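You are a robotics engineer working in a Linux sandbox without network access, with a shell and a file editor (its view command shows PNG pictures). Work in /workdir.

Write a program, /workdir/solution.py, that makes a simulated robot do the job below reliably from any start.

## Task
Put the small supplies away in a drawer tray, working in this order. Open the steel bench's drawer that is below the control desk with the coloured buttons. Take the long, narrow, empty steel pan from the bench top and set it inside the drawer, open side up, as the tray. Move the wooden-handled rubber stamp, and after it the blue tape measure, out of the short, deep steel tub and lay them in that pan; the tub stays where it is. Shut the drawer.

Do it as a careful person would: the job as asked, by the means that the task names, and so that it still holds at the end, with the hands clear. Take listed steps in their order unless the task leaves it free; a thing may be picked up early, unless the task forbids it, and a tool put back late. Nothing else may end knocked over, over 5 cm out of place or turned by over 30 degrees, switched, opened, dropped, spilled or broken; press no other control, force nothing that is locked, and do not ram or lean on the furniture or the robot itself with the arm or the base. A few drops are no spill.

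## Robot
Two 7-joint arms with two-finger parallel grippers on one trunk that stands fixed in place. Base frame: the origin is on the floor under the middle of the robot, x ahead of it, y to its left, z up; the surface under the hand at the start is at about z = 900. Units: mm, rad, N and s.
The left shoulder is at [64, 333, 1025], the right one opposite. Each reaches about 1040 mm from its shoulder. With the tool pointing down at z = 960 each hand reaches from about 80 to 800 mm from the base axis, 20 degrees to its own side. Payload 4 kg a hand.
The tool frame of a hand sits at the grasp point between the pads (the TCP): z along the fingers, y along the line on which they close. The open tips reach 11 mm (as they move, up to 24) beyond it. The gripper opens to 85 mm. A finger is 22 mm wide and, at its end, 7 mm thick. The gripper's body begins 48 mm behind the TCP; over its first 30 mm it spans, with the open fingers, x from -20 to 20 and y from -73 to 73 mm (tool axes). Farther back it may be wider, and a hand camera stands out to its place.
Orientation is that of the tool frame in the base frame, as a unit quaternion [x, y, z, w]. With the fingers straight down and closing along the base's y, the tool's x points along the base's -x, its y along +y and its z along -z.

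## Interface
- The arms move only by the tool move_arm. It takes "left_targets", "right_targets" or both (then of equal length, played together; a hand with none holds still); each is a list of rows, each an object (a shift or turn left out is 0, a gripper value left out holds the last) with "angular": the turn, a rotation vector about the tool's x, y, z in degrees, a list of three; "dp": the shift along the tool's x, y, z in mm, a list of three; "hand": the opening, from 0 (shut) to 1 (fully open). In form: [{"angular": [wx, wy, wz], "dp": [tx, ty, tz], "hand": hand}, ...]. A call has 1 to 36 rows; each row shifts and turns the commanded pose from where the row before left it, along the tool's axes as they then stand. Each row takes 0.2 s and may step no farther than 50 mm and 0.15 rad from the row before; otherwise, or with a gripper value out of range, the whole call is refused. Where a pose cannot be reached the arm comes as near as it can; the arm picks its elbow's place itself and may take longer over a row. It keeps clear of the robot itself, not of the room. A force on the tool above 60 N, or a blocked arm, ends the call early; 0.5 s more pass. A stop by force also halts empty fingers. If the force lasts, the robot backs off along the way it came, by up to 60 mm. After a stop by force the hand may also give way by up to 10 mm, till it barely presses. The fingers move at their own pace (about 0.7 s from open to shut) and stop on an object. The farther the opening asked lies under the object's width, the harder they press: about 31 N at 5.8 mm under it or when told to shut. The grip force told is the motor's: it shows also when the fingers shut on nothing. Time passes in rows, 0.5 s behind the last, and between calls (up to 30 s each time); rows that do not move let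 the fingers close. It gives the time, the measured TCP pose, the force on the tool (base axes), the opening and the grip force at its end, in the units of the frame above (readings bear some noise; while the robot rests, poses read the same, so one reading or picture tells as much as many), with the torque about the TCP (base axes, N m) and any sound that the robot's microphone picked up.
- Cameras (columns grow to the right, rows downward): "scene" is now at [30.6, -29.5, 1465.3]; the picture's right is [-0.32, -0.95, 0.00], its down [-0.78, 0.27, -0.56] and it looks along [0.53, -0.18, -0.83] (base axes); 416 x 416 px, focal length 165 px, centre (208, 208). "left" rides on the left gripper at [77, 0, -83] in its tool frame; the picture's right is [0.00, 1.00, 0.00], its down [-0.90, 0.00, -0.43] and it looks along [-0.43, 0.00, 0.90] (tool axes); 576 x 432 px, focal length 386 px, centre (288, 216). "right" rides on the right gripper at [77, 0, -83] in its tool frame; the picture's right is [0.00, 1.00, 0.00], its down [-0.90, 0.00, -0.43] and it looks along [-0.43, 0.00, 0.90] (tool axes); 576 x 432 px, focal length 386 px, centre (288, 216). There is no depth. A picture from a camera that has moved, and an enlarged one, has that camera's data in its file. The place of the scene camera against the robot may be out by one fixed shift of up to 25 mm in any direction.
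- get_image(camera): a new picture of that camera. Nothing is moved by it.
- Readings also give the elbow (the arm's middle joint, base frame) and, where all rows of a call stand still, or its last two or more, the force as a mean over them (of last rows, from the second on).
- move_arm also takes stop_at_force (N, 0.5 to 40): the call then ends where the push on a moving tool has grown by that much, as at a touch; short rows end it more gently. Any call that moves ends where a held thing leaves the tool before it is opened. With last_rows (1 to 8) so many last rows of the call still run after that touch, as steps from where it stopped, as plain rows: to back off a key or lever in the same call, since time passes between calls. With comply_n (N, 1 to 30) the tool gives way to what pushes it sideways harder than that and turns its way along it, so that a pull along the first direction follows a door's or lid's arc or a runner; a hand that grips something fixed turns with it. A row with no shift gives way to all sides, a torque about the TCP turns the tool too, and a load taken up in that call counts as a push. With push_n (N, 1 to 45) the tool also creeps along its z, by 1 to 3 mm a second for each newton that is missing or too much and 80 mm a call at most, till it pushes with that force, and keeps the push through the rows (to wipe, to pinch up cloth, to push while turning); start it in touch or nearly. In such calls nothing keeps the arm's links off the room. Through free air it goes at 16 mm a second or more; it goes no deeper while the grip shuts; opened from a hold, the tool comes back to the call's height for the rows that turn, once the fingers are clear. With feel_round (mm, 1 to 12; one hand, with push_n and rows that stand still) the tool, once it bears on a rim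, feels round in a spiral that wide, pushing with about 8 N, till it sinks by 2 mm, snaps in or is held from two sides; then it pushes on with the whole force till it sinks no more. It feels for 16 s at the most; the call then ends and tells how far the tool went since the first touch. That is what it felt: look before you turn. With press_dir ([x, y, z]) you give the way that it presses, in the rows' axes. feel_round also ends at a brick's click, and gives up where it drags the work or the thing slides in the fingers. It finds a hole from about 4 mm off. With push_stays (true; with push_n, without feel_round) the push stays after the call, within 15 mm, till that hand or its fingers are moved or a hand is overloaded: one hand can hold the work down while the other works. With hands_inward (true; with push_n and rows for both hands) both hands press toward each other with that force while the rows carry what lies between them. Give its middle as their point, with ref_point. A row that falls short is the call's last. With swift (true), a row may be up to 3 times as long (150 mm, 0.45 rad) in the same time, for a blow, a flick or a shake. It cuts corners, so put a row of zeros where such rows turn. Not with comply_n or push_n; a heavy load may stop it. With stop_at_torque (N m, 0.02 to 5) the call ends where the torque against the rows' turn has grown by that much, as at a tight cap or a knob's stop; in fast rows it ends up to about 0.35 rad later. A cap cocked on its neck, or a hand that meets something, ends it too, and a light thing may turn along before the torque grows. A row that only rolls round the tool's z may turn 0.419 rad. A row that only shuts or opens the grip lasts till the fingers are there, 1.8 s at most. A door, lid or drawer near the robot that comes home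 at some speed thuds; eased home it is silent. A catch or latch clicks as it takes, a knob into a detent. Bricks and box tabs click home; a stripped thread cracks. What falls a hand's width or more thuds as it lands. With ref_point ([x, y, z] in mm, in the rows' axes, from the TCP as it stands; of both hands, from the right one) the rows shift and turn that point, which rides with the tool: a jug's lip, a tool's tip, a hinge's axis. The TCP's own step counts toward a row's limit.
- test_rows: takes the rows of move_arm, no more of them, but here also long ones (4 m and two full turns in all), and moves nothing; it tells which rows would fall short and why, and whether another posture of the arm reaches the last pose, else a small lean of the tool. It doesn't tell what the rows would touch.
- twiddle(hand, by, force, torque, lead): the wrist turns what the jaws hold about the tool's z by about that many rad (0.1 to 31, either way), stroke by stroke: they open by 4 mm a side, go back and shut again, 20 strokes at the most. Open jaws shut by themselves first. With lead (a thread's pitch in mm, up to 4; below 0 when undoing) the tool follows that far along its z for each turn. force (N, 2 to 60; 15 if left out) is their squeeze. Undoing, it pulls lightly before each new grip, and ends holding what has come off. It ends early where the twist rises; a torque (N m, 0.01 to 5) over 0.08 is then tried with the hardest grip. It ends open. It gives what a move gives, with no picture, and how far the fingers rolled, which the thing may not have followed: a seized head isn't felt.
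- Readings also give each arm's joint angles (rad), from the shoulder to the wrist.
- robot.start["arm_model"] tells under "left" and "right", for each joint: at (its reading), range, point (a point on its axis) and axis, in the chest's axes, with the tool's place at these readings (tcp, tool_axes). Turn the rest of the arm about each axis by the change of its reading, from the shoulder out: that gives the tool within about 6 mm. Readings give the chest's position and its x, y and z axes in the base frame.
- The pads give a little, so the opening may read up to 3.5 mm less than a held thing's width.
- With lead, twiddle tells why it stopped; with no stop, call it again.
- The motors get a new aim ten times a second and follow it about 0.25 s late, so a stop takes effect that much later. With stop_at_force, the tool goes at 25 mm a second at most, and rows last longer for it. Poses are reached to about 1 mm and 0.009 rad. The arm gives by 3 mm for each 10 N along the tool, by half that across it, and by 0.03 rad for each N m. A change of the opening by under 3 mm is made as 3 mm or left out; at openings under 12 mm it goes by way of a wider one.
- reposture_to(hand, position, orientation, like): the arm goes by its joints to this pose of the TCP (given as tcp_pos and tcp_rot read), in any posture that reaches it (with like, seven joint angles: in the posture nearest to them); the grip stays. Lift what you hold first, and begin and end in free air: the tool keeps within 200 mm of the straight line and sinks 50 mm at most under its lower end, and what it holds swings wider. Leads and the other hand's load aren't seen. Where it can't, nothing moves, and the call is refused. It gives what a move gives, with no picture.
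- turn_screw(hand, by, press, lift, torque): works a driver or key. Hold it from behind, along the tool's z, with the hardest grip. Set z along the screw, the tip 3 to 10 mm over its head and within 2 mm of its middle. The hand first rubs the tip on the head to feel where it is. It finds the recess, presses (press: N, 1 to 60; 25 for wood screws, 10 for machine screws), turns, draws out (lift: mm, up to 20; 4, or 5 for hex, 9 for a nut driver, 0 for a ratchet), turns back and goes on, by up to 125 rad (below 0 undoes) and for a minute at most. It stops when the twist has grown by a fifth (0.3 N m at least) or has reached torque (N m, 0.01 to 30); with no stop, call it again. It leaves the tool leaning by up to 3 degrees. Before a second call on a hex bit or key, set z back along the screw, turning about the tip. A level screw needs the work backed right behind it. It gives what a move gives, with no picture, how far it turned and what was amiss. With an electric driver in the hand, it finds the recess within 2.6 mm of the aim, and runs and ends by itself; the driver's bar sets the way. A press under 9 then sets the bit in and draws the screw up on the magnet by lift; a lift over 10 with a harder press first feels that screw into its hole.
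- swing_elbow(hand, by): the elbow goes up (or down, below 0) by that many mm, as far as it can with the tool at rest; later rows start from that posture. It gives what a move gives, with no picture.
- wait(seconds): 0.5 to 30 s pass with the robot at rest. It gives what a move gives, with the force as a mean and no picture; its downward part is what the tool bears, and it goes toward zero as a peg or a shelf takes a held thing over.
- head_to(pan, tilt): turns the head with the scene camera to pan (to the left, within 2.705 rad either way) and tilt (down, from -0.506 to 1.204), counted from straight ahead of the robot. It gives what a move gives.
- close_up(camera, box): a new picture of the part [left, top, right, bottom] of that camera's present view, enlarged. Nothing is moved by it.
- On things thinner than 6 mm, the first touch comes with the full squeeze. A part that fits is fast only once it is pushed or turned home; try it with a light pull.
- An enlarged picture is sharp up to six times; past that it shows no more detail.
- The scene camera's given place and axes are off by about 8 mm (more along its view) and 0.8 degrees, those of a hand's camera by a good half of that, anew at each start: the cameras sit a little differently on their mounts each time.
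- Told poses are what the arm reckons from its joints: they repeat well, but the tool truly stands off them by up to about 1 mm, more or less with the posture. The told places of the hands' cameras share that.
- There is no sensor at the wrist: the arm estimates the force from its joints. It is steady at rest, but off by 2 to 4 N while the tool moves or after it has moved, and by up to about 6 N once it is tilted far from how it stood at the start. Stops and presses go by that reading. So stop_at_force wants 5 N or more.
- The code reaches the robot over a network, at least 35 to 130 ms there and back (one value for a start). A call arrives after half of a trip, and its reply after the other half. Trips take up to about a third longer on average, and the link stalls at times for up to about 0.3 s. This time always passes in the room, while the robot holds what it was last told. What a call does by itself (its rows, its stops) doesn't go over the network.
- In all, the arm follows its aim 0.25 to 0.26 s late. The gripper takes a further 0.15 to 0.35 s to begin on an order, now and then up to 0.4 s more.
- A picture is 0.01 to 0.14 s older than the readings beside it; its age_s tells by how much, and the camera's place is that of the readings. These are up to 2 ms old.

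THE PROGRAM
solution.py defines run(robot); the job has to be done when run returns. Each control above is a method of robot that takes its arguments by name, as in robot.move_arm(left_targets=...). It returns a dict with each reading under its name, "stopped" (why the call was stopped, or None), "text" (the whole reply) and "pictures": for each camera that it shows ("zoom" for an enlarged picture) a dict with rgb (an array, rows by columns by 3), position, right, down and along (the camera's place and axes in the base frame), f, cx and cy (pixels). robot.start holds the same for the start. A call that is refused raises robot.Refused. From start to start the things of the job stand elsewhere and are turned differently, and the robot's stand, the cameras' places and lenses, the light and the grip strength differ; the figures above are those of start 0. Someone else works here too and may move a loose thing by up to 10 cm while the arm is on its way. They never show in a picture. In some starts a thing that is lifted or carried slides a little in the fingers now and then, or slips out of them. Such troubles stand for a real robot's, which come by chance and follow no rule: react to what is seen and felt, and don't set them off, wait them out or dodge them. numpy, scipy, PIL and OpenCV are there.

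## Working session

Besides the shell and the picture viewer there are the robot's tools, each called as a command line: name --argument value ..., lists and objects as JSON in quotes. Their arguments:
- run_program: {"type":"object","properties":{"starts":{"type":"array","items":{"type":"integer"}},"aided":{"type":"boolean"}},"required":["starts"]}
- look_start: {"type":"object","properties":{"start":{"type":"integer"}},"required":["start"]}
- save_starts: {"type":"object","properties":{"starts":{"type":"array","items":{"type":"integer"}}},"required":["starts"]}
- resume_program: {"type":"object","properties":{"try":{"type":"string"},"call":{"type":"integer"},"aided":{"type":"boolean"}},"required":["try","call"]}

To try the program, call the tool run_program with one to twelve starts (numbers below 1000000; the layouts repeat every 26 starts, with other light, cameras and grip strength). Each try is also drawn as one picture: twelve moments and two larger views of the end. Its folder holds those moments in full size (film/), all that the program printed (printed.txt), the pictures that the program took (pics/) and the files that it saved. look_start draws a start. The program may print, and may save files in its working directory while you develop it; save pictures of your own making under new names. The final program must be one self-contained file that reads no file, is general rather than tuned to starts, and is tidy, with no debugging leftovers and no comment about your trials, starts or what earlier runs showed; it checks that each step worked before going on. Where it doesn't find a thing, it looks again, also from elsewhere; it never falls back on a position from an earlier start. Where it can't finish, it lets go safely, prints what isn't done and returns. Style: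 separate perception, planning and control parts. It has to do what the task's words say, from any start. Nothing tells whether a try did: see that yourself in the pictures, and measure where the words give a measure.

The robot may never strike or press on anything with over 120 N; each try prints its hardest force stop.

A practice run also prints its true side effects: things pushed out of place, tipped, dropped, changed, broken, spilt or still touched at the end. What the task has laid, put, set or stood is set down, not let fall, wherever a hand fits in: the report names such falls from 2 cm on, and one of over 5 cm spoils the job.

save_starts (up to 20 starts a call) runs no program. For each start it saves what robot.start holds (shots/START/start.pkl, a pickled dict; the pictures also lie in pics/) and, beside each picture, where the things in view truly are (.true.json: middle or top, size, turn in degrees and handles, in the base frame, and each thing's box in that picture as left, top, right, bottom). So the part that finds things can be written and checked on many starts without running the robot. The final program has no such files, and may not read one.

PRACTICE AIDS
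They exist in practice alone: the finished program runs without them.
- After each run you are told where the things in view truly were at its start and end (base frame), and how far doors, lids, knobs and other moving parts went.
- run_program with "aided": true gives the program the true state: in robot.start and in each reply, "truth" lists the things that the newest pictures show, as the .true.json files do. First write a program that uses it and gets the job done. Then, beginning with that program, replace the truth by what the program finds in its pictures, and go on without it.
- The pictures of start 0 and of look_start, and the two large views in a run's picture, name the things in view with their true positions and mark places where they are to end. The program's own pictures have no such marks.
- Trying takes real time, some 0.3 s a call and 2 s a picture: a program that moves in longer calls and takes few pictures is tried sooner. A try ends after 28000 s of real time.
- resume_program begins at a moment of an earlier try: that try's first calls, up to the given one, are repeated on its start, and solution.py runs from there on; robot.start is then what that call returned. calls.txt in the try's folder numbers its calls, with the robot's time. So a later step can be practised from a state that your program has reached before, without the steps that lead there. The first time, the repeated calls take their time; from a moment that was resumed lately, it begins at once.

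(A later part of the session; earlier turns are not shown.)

run_program --starts '[104,105,106,107,108,109,110,111,112,113,114,115]'

```text
start 104: the program ran to its end; ended at 322 s after 150 calls; force stops 0; side effects: none; picture: runs/022_start104/film.png
truly, at the start (base frame, mm): stationery drawer middle [733.0, -280.0, 771.0], slid to 0.0 (shut 0.0, open 380.0); small steel pan middle [605.0, -406.0, 932.0], turned 62.0 degrees; rubber stamp middle [873.0, -138.0, 943.0], turned -135.0 degrees; small pan top [605.0, -406.0, 904.0], turned 62.0 degrees; tape measure middle [824.0, -88.0, 937.0], turned -135.0 degrees
truly, at the end (base frame, mm): stationery drawer middle [733.0, -280.0, 771.0], slid to -0.0 (shut 0.0, open 380.0); small steel pan middle [840.0, -277.0, 767.0], turned 45.0 degrees; rubber stamp middle [880.0, -238.0, 778.0], turned -135.0 degrees; tape measure middle [804.0, -314.0, 772.0], turned -135.0 degrees; front flap of the packing case middle [575.0, -652.0, 1141.0], turned to 100.0 degrees (shut 0.0, open 125.0)
truly, parts that move: stationery drawer slides from 0 (shut) to 380 (open) mm: 0 at the start, 0 to 335.6 on the way, -0 at the end; front flap of the packing case turns from 0 (shut) to 125 (open) degrees: 100 at the start, 100 to 100 on the way, 100 at the end; right flap of the packing case turns from 0 (shut) to 125 (open) degrees: 100 at the start, 100 to 100 on the way, 100 at the end; left flap of the packing case turns from 0 (shut) to 125 (open) degrees: 100 at the start, 100 to 100 on the way, 100 at the end; emergency stop slides from 0 (shut) to 9 (open) mm: 0 at the start, 0 to 0 on the way, 0 at the end; count zero button slides from 0 (shut) to 5 (open) mm: -0 at the start,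 -0 to -0 on the way, -0 at the end; reset button slides from 0 (shut) to 5 (open) mm: -0 at the start, -0 to -0 on the way, -0 at the end; stop button slides from 0 (shut) to 5 (open) mm: -0 at the start, -0 to -0 on the way, -0 at the end

start 105: the program ran to its end; ended at 316 s after 151 calls; force stops 0; side effects: none; picture: runs/022_start105/film.png
truly, at the start (base frame, mm): stationery drawer middle [662.0, -280.0, 771.0], slid to 0.0 (shut 0.0, open 380.0); small steel pan middle [500.0, -340.0, 932.0], turned -122.0 degrees; rubber stamp middle [803.0, -138.0, 943.0], turned -135.0 degrees; small pan top [500.0, -340.0, 904.0], turned -122.0 degrees; tape measure middle [753.0, -88.0, 937.0], turned -135.0 degrees; front flap of the packing case middle [504.0, -652.0, 1141.0], turned to 100.0 degrees (shut 0.0, open 125.0); left flap of the packing case middle [741.0, -652.0, 1137.0], turned to 100.0 degrees (shut 0.0, open 125.0)
truly, at the end (base frame, mm): stationery drawer middle [662.0, -280.0, 771.0], slid to -0.0 (shut 0.0, open 380.0); small steel pan middle [715.0, -209.0, 767.0], turned -135.0 degrees; rubber stamp middle [755.0, -167.0, 778.0], turned -129.0 degrees; tape measure middle [676.0, -249.0, 772.0], turned -135.0 degrees; front flap of the packing case middle [504.0, -652.0, 1141.0], turned to 100.0 degrees (shut 0.0, open 125.0)
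truly, parts that move: stationery drawer slides from 0 (shut) to 380 (open) mm: 0 at the start, 0 to 278.1 on the way, -0 at the end; front flap of the packing case turns from 0 (shut) to 125 (open) degrees: 100 at the start, 100 to 100 on the way, 100 at the end; left flap of the packing case turns from 0 (shut) to 125 (open) degrees: 100 at the start, 100 to 100 on the way, 100 at the end; right flap of the packing case turns from 0 (shut) to 125 (open) degrees: 100 at the start, 100 to 100 on the way, 100 at the end; reset button slides from 0 (shut) to 5 (open) mm: -0 at the start, -0 to -0 on the way, -0 at the end; jog button slides from 0 (shut) to 5 (open) mm: -0 at the start, -0 to -0 on the way, -0 at the end; stop button slides from 0 (shut) to 5 (open) mm: -0 at the start, -0 to -0 on the way, -0 at the end; emergency stop slides from 0 (shut) to 9 (open) mm: 0 at the start, 0 to 0 on the way, 0 at the end

start 106: the program ran to its end; ended at 325 s after 152 calls; force stops 0; side effects: none; picture: runs/022_start106/film.png
truly, at the start (base frame, mm): stationery drawer middle [662.0, -209.0, 771.0], slid to 0.0 (shut 0.0, open 380.0); small steel pan middle [612.0, -254.0, 932.0], turned -153.0 degrees; rubber stamp middle [803.0, -67.0, 943.0], turned -135.0 degrees; small pan top [612.0, -254.0, 904.0], turned -153.0 degrees; tape measure middle [753.0, -17.0, 937.0], turned -135.0 degrees; front flap of the packing case middle [504.0, -582.0, 1141.0], turned to 100.0 degrees (shut 0.0, open 125.0); scrap tub middle [778.0, -42.0, 940.0], turned -135.0 degrees
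truly, at the end (base frame, mm): stationery drawer middle [662.0, -209.0, 771.0], slid to -0.0 (shut 0.0, open 380.0); small steel pan middle [705.0, -144.0, 767.0], turned -135.0 degrees; rubber stamp middle [744.0, -102.0, 778.0], turned -139.0 degrees; tape measure middle [666.0, -183.0, 772.0], turned -134.0 degrees; front flap of the packing case middle [504.0, -582.0, 1141.0], turned to 100.0 degrees (shut 0.0, open 125.0); right flap of the packing case middle [504.0, -818.0, 1137.0], turned to 100.0 degrees (shut 0.0, open 125.0)
truly, parts that move: stationery drawer slides from 0 (shut) to 380 (open) mm: 0 at the start, 0 to 278.3 on the way, -0 at the end; front flap of the packing case turns from 0 (shut) to 125 (open) degrees: 100 at the start, 100 to 100 on the way, 100 at the end; right flap of the packing case turns from 0 (shut) to 125 (open) degrees: 100 at the start, 100 to 100 on the way, 100 at the end; left flap of the packing case turns from 0 (shut) to 125 (open) degrees: 100 at the start, 100 to 100 on the way, 100 at the end; reset button slides from 0 (shut) to 5 (open) mm: -0 at the start, -0 to -0 on the way, -0 at the end; jog button slides from 0 (shut) to 5 (open) mm: -0 at the start, -0 to -0 on the way, -0 at the end; stop button slides from 0 (shut) to 5 (open) mm: -0 at the start, -0 to -0 on the way, -0 at the end; emergency stop slides from 0 (shut) to 9 (open) mm: 0 at the start, 0 to 0 on the way, 0 at the end

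start 107: the program ran to its end; ended at 278 s after 135 calls; force stops 0; side effects: none; picture: runs/022_start107/film.png
truly, at the start (base frame, mm): stationery drawer middle [662.0, -280.0, 771.0], slid to 0.0 (shut 0.0, open 380.0); small steel pan middle [458.0, -386.0, 932.0], turned -139.0 degrees; rubber stamp middle [803.0, -138.0, 943.0], turned -135.0 degrees; small pan top [458.0, -386.0, 904.0], turned -139.0 degrees; tape measure middle [753.0, -88.0, 937.0], turned -135.0 degrees; front flap of the packing case middle [504.0, -652.0, 1141.0], turned to 100.0 degrees (shut 0.0, open 125.0); scrap tub middle [778.0, -113.0, 940.0], turned -135.0 degrees
truly, at the end (base frame, mm): stationery drawer middle [662.0, -280.0, 771.0], slid to 0.0 (shut 0.0, open 380.0); small steel pan middle [713.0, -207.0, 767.0], turned -135.0 degrees; rubber stamp middle [754.0, -166.0, 778.0], turned -134.0 degrees; tape measure middle [677.0, -244.0, 772.0], turned -135.0 degrees; front flap of the packing case middle [504.0, -652.0, 1141.0], turned to 100.0 degrees (shut 0.0, open 125.0)
truly, parts that move: stationery drawer slides from 0 (shut) to 380 (open) mm: 0 at the start, 0 to 279.2 on the way, 0 at the end; front flap of the packing case turns from 0 (shut) to 125 (open) degrees: 100 at the start, 100 to 100 on the way, 100 at the end; left flap of the packing case turns from 0 (shut) to 125 (open) degrees: 100 at the start, 100 to 100 on the way, 100 at the end; reset button slides from 0 (shut) to 5 (open) mm: -0 at the start, -0 to -0 on the way, -0 at the end; jog button slides from 0 (shut) to 5 (open) mm: -0 at the start, -0 to -0 on the way, -0 at the end; stop button slides from 0 (shut) to 5 (open) mm: -0 at the start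, -0 to -0 on the way, -0 at the end; emergency stop slides from 0 (shut) to 9 (open) mm: 0 at the start, 0 to 0 on the way, 0 at the end; count zero button slides from 0 (shut) to 5 (open) mm: -0 at the start, -0 to -0 on the way, -0 at the end

start 108: the program ran to its end; ended at 319 s after 148 calls; force stops 0; side effects: none; picture: runs/022_start108/film.png
truly, at the start (base frame, mm): stationery drawer middle [697.0, -245.0, 771.0], slid to 0.0 (shut 0.0, open 380.0); small steel pan middle [598.0, -358.0, 932.0], turned -152.0 degrees; rubber stamp middle [838.0, -102.0, 943.0], turned -135.0 degrees; small pan top [598.0, -358.0, 904.0], turned -152.0 degrees; tape measure middle [788.0, -53.0, 937.0], turned -135.0 degrees; front flap of the packing case middle [540.0, -617.0, 1141.0], turned to 100.0 degrees (shut 0.0, open 125.0)
truly, at the end (base frame, mm): stationery drawer middle [697.0, -245.0, 771.0], slid to -0.0 (shut 0.0, open 380.0); small steel pan middle [737.0, -184.0, 767.0], turned -135.0 degrees; rubber stamp middle [777.0, -142.0, 778.0], turned -135.0 degrees; tape measure middle [700.0, -221.0, 772.0], turned -135.0 degrees; front flap of the packing case middle [540.0, -617.0, 1141.0], turned to 100.0 degrees (shut 0.0, open 125.0)
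truly, parts that move: stationery drawer slides from 0 (shut) to 380 (open) mm: 0 at the start, 0 to 329.9 on the way, -0 at the end; front flap of the packing case turns from 0 (shut) to 125 (open) degrees: 100 at the start, 100 to 100 on the way, 100 at the end; right flap of the packing case turns from 0 (shut) to 125 (open) degrees: 100 at the start, 100 to 100 on the way, 100 at the end; left flap of the packing case turns from 0 (shut) to 125 (open) degrees: 100 at the start, 100 to 100 on the way, 100 at the end; emergency stop slides from 0 (shut) to 9 (open) mm: 0 at the start, 0 to 0 on the way, 0 at the end; count zero button slides from 0 (shut) to 5 (open) mm: -0 at the start, -0 to -0 on the way, -0 at the end; reset button slides from 0 (shut) to 5 (open) mm: -0 at the start, -0 to -0 on the way, -0 at the end; stop button slides from 0 (shut) to 5 (open) mm: -0 at the start, -0 to -0 on the way, -0 at the end

start 109: the program ran to its end; ended at 356 s after 173 calls; force stops 0; side effects: none; picture: runs/022_start109/film.png
truly, at the start (base frame, mm): stationery drawer middle [627.0, -245.0, 771.0], slid to 0.0 (shut 0.0, open 380.0); small steel pan middle [687.0, -361.0, 932.0], turned -64.0 degrees; rubber stamp middle [767.0, -103.0, 943.0], turned -135.0 degrees; small pan top [687.0, -361.0, 904.0], turned -64.0 degrees; tape measure middle [718.0, -53.0, 937.0], turned -135.0 degrees; front flap of the packing case middle [469.0, -617.0, 1141.0], turned to 100.0 degrees (shut 0.0, open 125.0); scrap tub middle [742.0, -78.0, 940.0], turned -135.0 degrees
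truly, at the end (base frame, mm): stationery drawer middle [627.0, -245.0, 771.0], slid to -0.0 (shut 0.0, open 380.0); small steel pan middle [650.0, -176.0, 767.0], turned 46.0 degrees; rubber stamp middle [687.0, -139.0, 778.0], turned -132.0 degrees; tape measure middle [613.0, -215.0, 772.0], turned -134.0 degrees; front flap of the packing case middle [469.0, -617.0, 1141.0], turned to 100.0 degrees (shut 0.0, open 125.0); right flap of the packing case middle [469.0, -854.0, 1137.0], turned to 100.0 degrees (shut 0.0, open 125.0)
truly, parts that move: stationery drawer slides from 0 (shut) to 380 (open) mm: 0 at the start, 0 to 230.3 on the way, -0 at the end; front flap of the packing case turns from 0 (shut) to 125 (open) degrees: 100 at the start, 100 to 100 on the way, 100 at the end; right flap of the packing case turns from 0 (shut) to 125 (open) degrees: 100 at the start, 100 to 100 on the way, 100 at the end; left flap of the packing case turns from 0 (shut) to 125 (open) degrees: 100 at the start, 100 to 100 on the way, 100 at the end; reset button slides from 0 (shut) to 5 (open) mm: -0 at the start, -0 to -0 on the way, -0 at the end; stop button slides from 0 (shut) to 5 (open) mm: -0 at the start, -0 to -0 on the way, -0 at the end; jog button slides from 0 (shut) to 5 (open) mm: -0 at the start, -0 to -0 on the way, -0 at the end; start button slides from 0 (shut) to 5 (open) mm: -0 at the start, -0 to -0 on the way, -0 at the end

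start 110: the program ran to its end; ended at 305 s after 143 calls; force stops 0; side effects: none; picture: runs/022_start110/film.png
truly, at the start (base frame, mm): stationery drawer middle [740.0, 132.0, 771.0], slid to 0.0 (shut 0.0, open 380.0); small steel pan middle [779.0, 132.0, 932.0], turned -140.0 degrees; rubber stamp middle [598.0, 272.0, 943.0], turned -45.0 degrees; small pan top [779.0, 132.0, 904.0], turned -140.0 degrees; tape measure middle [548.0, 223.0, 937.0], turned -45.0 degrees; scrap tub middle [573.0, 247.0, 940.0], turned -45.0 degrees
truly, at the end (base frame, mm): stationery drawer middle [740.0, 132.0, 771.0], slid to -0.0 (shut 0.0, open 380.0); small steel pan middle [676.0, 176.0, 767.0], turned -45.0 degrees; rubber stamp middle [640.0, 215.0, 778.0], turned -44.0 degrees; tape measure middle [713.0, 140.0, 772.0], turned -45.0 degrees
truly, parts that move: stationery drawer slides from 0 (shut) to 380 (open) mm: 0 at the start, 0 to 334.2 on the way, -0 at the end; start button slides from 0 (shut) to 5 (open) mm: -0 at the start, -0 to -0 on the way, -0 at the end; stop button slides from 0 (shut) to 5 (open) mm: -0 at the start, -0 to -0 on the way, -0 at the end; reset button slides from 0 (shut) to 5 (open) mm: -0 at the start, -0 to -0 on the way, -0 at the end; jog button slides from 0 (shut) to 5 (open) mm: -0 at the start, -0 to -0 on the way, -0 at the end; speed dial turns from 0 (shut) to 100 (open) degrees: 50 at the start, 50 to 50 on the way, 50 at the end; pitch dial turns from 0 (shut) to 100 (open) degrees: 100 at the start, 100 to 100 on the way, 100 at the end; count zero button slides from 0 (shut) to 5 (open) mm: -0 at the start, -0 to -0 on the way, -0 at the end

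start 111: the program ran to its end; ended at 324 s after 152 calls; force stops 0; side effects: none; picture: runs/022_start111/film.png
truly, at the start (base frame, mm): stationery drawer middle [733.0, -280.0, 771.0], slid to 0.0 (shut 0.0, open 380.0); small steel pan middle [638.0, -274.0, 932.0], turned -46.0 degrees; rubber stamp middle [873.0, -138.0, 943.0], turned -135.0 degrees; small pan top [638.0, -274.0, 904.0], turned -46.0 degrees; tape measure middle [824.0, -88.0, 937.0], turned -135.0 degrees; front flap of the packing case middle [575.0, -652.0, 1141.0], turned to 100.0 degrees (shut 0.0, open 125.0)
truly, at the end (base frame, mm): stationery drawer middle [733.0, -280.0, 771.0], slid to -0.0 (shut 0.0, open 380.0); small steel pan middle [775.0, -214.0, 767.0], turned 45.0 degrees; rubber stamp middle [818.0, -173.0, 778.0], turned -132.0 degrees; tape measure middle [738.0, -252.0, 772.0], turned -135.0 degrees; front flap of the packing case middle [575.0, -652.0, 1141.0], turned to 100.0 degrees (shut 0.0, open 125.0)
truly, parts that move: stationery drawer slides from 0 (shut) to 380 (open) mm: 0 at the start, 0 to 338.1 on the way, -0 at the end; front flap of the packing case turns from 0 (shut) to 125 (open) degrees: 100 at the start, 100 to 100 on the way, 100 at the end; right flap of the packing case turns from 0 (shut) to 125 (open) degrees: 100 at the start, 100 to 100 on the way, 100 at the end; reset button slides from 0 (shut) to 5 (open) mm: -0 at the start, -0 to -0 on the way, -0 at the end; left flap of the packing case turns from 0 (shut) to 125 (open) degrees: 100 at the start, 100 to 100 on the way, 100 at the end; emergency stop slides from 0 (shut) to 9 (open) mm: 0 at the start, 0 to 0 on the way, 0 at the end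; stop button slides from 0 (shut) to 5 (open) mm: -0 at the start, -0 to -0 on the way, -0 at the end; jog button slides from 0 (shut) to 5 (open) mm: -0 at the start, -0 to -0 on the way, -0 at the end

start 112: the program ran to its end; ended at 322 s after 154 calls; force stops 0; side effects: none; picture: runs/022_start112/film.png
truly, at the start (base frame, mm): stationery drawer middle [697.0, -245.0, 771.0], slid to 0.0 (shut 0.0, open 380.0); small steel pan middle [715.0, -327.0, 932.0], turned 155.0 degrees; rubber stamp middle [838.0, -102.0, 943.0], turned -135.0 degrees; small pan top [715.0, -327.0, 904.0], turned 155.0 degrees; tape measure middle [788.0, -53.0, 937.0], turned -135.0 degrees; front flap of the packing case middle [540.0, -617.0, 1141.0], turned to 100.0 degrees (shut 0.0, open 125.0); scrap tub middle [813.0, -78.0, 940.0], turned -135.0 degrees
truly, at the end (base frame, mm): stationery drawer middle [697.0, -245.0, 771.0], slid to -0.0 (shut 0.0, open 380.0); small steel pan middle [735.0, -183.0, 767.0], turned -135.0 degrees; rubber stamp middle [773.0, -141.0, 778.0], turned -132.0 degrees; tape measure middle [700.0, -221.0, 772.0], turned -135.0 degrees; front flap of the packing case middle [540.0, -617.0, 1141.0], turned to 100.0 degrees (shut 0.0, open 125.0)
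truly, parts that move: stationery drawer slides from 0 (shut) to 380 (open) mm: 0 at the start, 0 to 329.4 on the way, -0 at the end; front flap of the packing case turns from 0 (shut) to 125 (open) degrees: 100 at the start, 100 to 100 on the way, 100 at the end; right flap of the packing case turns from 0 (shut) to 125 (open) degrees: 100 at the start, 100 to 100 on the way, 100 at the end; left flap of the packing case turns from 0 (shut) to 125 (open) degrees: 100 at the start, 100 to 100 on the way, 100 at the end; jog button slides from 0 (shut) to 5 (open) mm: -0 at the start, -0 to -0 on the way, -0 at the end; reset button slides from 0 (shut) to 5 (open) mm: -0 at the start, -0 to -0 on the way, -0 at the end; count zero button slides from 0 (shut) to 5 (open) mm: -0 at the start, -0 to -0 on the way, -0 at the end; emergency stop slides from 0 (shut) to 9 (open) mm: 0 at the start, 0 to 0 on the way, 0 at the end

start 113: the program ran to its end; ended at 334 s after 152 calls; force stops 0; side effects: none; picture: runs/022_start113/film.png
truly, at the start (base frame, mm): stationery drawer middle [697.0, -245.0, 771.0], slid to 0.0 (shut 0.0, open 380.0); small steel pan middle [553.0, -400.0, 932.0], turned 80.0 degrees; rubber stamp middle [838.0, -103.0, 943.0], turned -135.0 degrees; small pan top [553.0, -400.0, 904.0], turned 80.0 degrees; tape measure middle [788.0, -53.0, 937.0], turned -135.0 degrees; front flap of the packing case middle [539.0, -617.0, 1141.0], turned to 100.0 degrees (shut 0.0, open 125.0)
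truly, at the end (base frame, mm): stationery drawer middle [697.0, -245.0, 771.0], slid to -0.0 (shut 0.0, open 380.0); small steel pan middle [733.0, -184.0, 767.0], turned -135.0 degrees; rubber stamp middle [772.0, -145.0, 778.0], turned -136.0 degrees; tape measure middle [697.0, -221.0, 772.0], turned -136.0 degrees; front flap of the packing case middle [539.0, -617.0, 1141.0], turned to 100.0 degrees (shut 0.0, open 125.0)
truly, parts that move: stationery drawer slides from 0 (shut) to 380 (open) mm: 0 at the start, 0 to 326.7 on the way, -0 at the end; front flap of the packing case turns from 0 (shut) to 125 (open) degrees: 100 at the start, 100 to 100 on the way, 100 at the end; right flap of the packing case turns from 0 (shut) to 125 (open) degrees: 100 at the start, 100 to 100 on the way, 100 at the end; left flap of the packing case turns from 0 (shut) to 125 (open) degrees: 100 at the start, 100 to 100 on the way, 100 at the end; emergency stop slides from 0 (shut) to 9 (open) mm: 0 at the start, 0 to 0 on the way, 0 at the end; count zero button slides from 0 (shut) to 5 (open) mm: -0 at the start, -0 to -0 on the way, -0 at the end; jog button slides from 0 (shut) to 5 (open) mm: -0 at the start, -0 to -0 on the way, -0 at the end; reset button slides from 0 (shut) to 5 (open) mm: -0 at the start, -0 to -0 on the way, -0 at the end

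start 114: the program ran to its end; ended at 302 s after 145 calls; force stops 0; side effects: none; picture: runs/022_start114/film.png
truly, at the start (base frame, mm): stationery drawer middle [697.0, -315.0, 771.0], slid to 0.0 (shut 0.0, open 380.0); small steel pan middle [439.0, -489.0, 932.0], turned 67.0 degrees; rubber stamp middle [838.0, -173.0, 943.0], turned -135.0 degrees; small pan top [439.0, -489.0, 904.0], turned 67.0 degrees; tape measure middle [788.0, -123.0, 937.0], turned -135.0 degrees; scrap tub middle [813.0, -148.0, 940.0], turned -135.0 degrees
truly, at the end (base frame, mm): stationery drawer middle [697.0, -315.0, 771.0], slid to -0.0 (shut 0.0, open 380.0); small steel pan middle [750.0, -246.0, 767.0], turned 45.0 degrees; rubber stamp middle [790.0, -203.0, 778.0], turned -135.0 degrees; tape measure middle [716.0, -282.0, 772.0], turned -135.0 degrees; front flap of the packing case middle [540.0, -688.0, 1141.0], turned to 100.0 degrees (shut 0.0, open 125.0)
truly, parts that move: stationery drawer slides from 0 (shut) to 380 (open) mm: 0 at the start, 0 to 329.8 on the way, -0 at the end; front flap of the packing case turns from 0 (shut) to 125 (open) degrees: 100 at the start, 100 to 100 on the way, 100 at the end; left flap of the packing case turns from 0 (shut) to 125 (open) degrees: 100 at the start, 100 to 100 on the way, 100 at the end; emergency stop slides from 0 (shut) to 9 (open) mm: 0 at the start, 0 to 0 on the way, 0 at the end; right flap of the packing case turns from 0 (shut) to 125 (open) degrees: 100 at the start, 100 to 100 on the way, 100 at the end; reset button slides from 0 (shut) to 5 (open) mm: -0 at the start, -0 to -0 on the way, -0 at the end; stop button slides from 0 (shut) to 5 (open) mm: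 -0 at the start, -0 to -0 on the way, -0 at the end; jog button slides from 0 (shut) to 5 (open) mm: -0 at the start, -0 to -0 on the way, -0 at the end
Trying again, as the pan is not where it was.

start 115: the program ran to its end; ended at 308 s after 149 calls; force stops 0; side effects: none; picture: runs/022_start115/film.png
truly, at the start (base frame, mm): stationery drawer middle [733.0, -280.0, 771.0], slid to 0.0 (shut 0.0, open 380.0); small steel pan middle [511.0, -410.0, 932.0], turned 33.0 degrees; rubber stamp middle [873.0, -138.0, 943.0], turned -135.0 degrees; small pan top [511.0, -410.0, 904.0], turned 33.0 degrees; tape measure middle [824.0, -88.0, 937.0], turned -135.0 degrees; front flap of the packing case middle [575.0, -652.0, 1141.0], turned to 100.0 degrees (shut 0.0, open 125.0)
truly, at the end (base frame, mm): stationery drawer middle [733.0, -280.0, 771.0], slid to 0.0 (shut 0.0, open 380.0); small steel pan middle [772.0, -220.0, 767.0], turned 46.0 degrees; rubber stamp middle [811.0, -179.0, 778.0], turned -132.0 degrees; tape measure middle [736.0, -257.0, 772.0], turned -134.0 degrees; front flap of the packing case middle [575.0, -652.0, 1141.0], turned to 100.0 degrees (shut 0.0, open 125.0)
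truly, parts that move: stationery drawer slides from 0 (shut) to 380 (open) mm: 0 at the start, 0 to 334.9 on the way, 0 at the end; front flap of the packing case turns from 0 (shut) to 125 (open) degrees: 100 at the start, 100 to 100 on the way, 100 at the end; right flap of the packing case turns from 0 (shut) to 125 (open) degrees: 100 at the start, 100 to 100 on the way, 100 at the end; left flap of the packing case turns from 0 (shut) to 125 (open) degrees: 100 at the start, 100 to 100 on the way, 100 at the end; emergency stop slides from 0 (shut) to 9 (open) mm: 0 at the start, 0 to 0 on the way, 0 at the end; reset button slides from 0 (shut) to 5 (open) mm: -0 at the start, -0 to -0 on the way, -0 at the end; stop button slides from 0 (shut) to 5 (open) mm: -0 at the start, -0 to -0 on the way, -0 at the end; jog button slides from 0 (shut) to 5 (open) mm: -0 at the start, -0 to -0 on the way, -0 at the end
```

View /workdir/runs/022_start114/film.png

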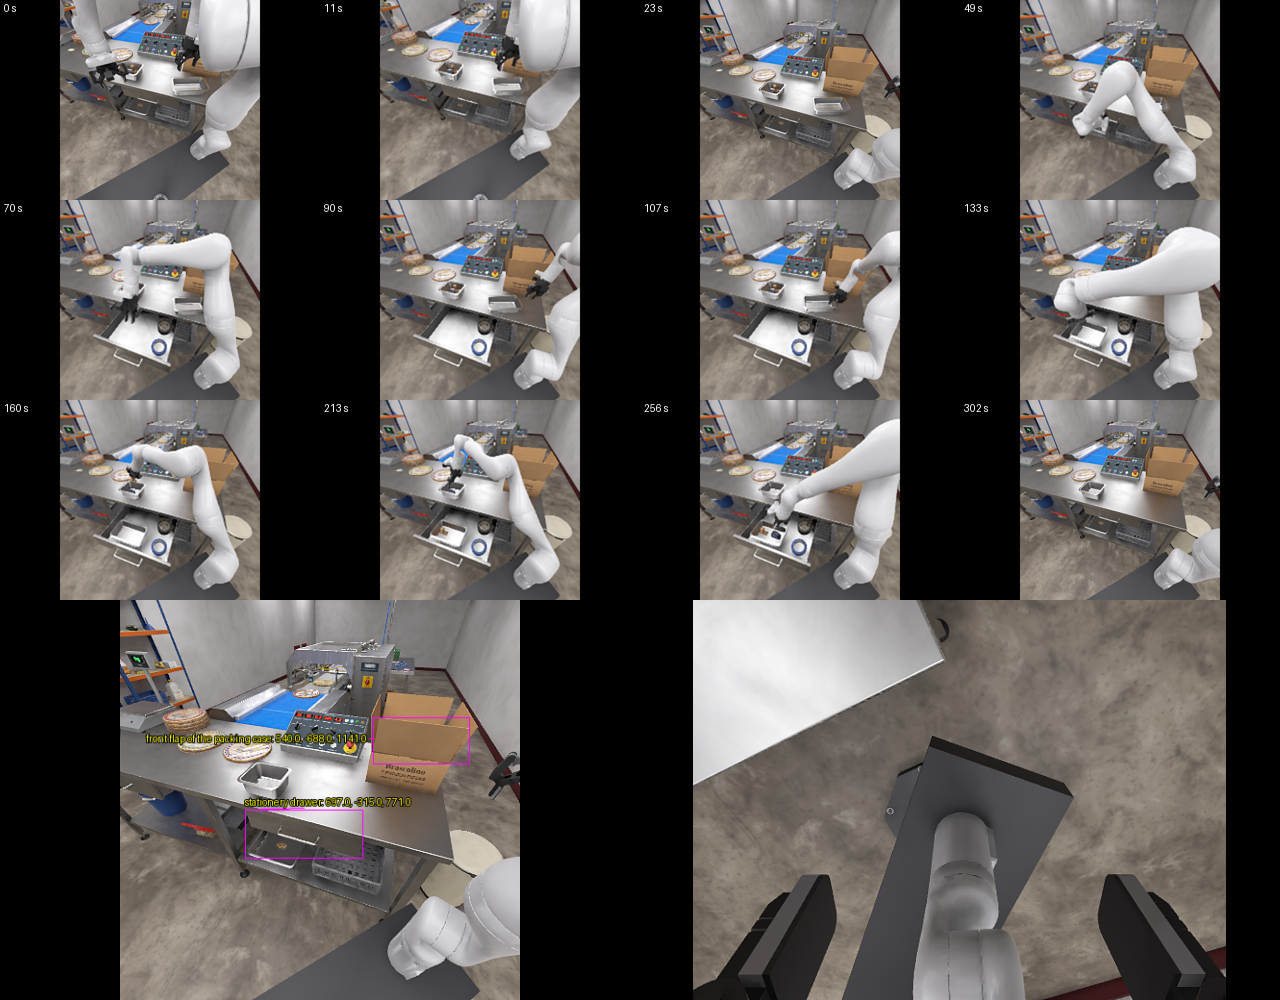

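```bash
cd /workdir && ls runs/022_start109 runs/022_start109/pics runs/022_start109/film; cat runs/022_start*/printed.txt; head -30 runs/022_start109/calls.txt | cut -c1-200
```

```text
runs/022_start109:
calls.txt
film
film.png
pics
printed.txt
solution.py

runs/022_start109/film:
00_0s.png
01_12s.png
02_26s.png
03_43s.png
04_70s.png
05_92s.png
06_119s.png
07_148s.png
08_195s.png
09_246s.png
10_309s.png
11_356s.png

runs/022_start109/pics:
000_left.json
000_left.png
000_right.json
000_right.png
000_scene.json
000_scene.png
001_scene.json
001_scene.png
016_scene.json
016_scene.png
017_zoom.json
017_zoom.png
019_scene.json
019_scene.png
020_zoom.json
020_zoom.png
024_right.json
024_right.png
027_right.json
027_right.png
050_right.json
050_right.png
056_right.json
056_right.png
059_right.json
059_right.png
065_right.json
065_right.png
068_right.json
068_right.png
086_right.json
086_right.png
093_right.json
093_right.png
096_right.json
096_right.png
110_right.json
110_right.png
113_right.json
113_right.png
115_right.json
115_right.png
121_right.json
121_right.png
123_right.json
123_right.png
131_right.json
131_right.png
139_right.json
139_right.png
142_right.json
142_right.png
144_right.json
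144_right.png
146_right.json
146_right.png
157_left.json
157_left.png
159_left.json
159_left.png
167_left.json
167_left.png
174_left.json
174_left.png
176_left.json
176_left.png
203_right.json
203_right.png
Trying again, as the pan is not where it was.
1 1.2 s get_image
2 3.8 s reposture_to
3 6.4 s reposture_to
4 9.0 s reposture_to
5 11.6 s reposture_to
6 14.1 s reposture_to
7 16.4 s reposture_to
8 18.7 s reposture_to
9 21.0 s reposture_to
10 23.3 s reposture_to
11 24.5 s head_to
12 24.6 s get_image
13 24.7 s close_up
14 25.9 s head_to
15 26.0 s get_image
16 26.1 s close_up
17 33.2 s reposture_to
18 36.0 s reposture_to
19 36.1 s get_image
20 38.2 s reposture_to
21 38.3 s get_image
22 41.0 s move_arm
23 43.4 s reposture_to
24 45.7 s reposture_to
25 48.0 s reposture_to
26 50.2 s reposture_to
27 50.3 s test_rows
28 53.5 s move_arm
29 54.9 s move_arm
30 58.2 s move_arm
```

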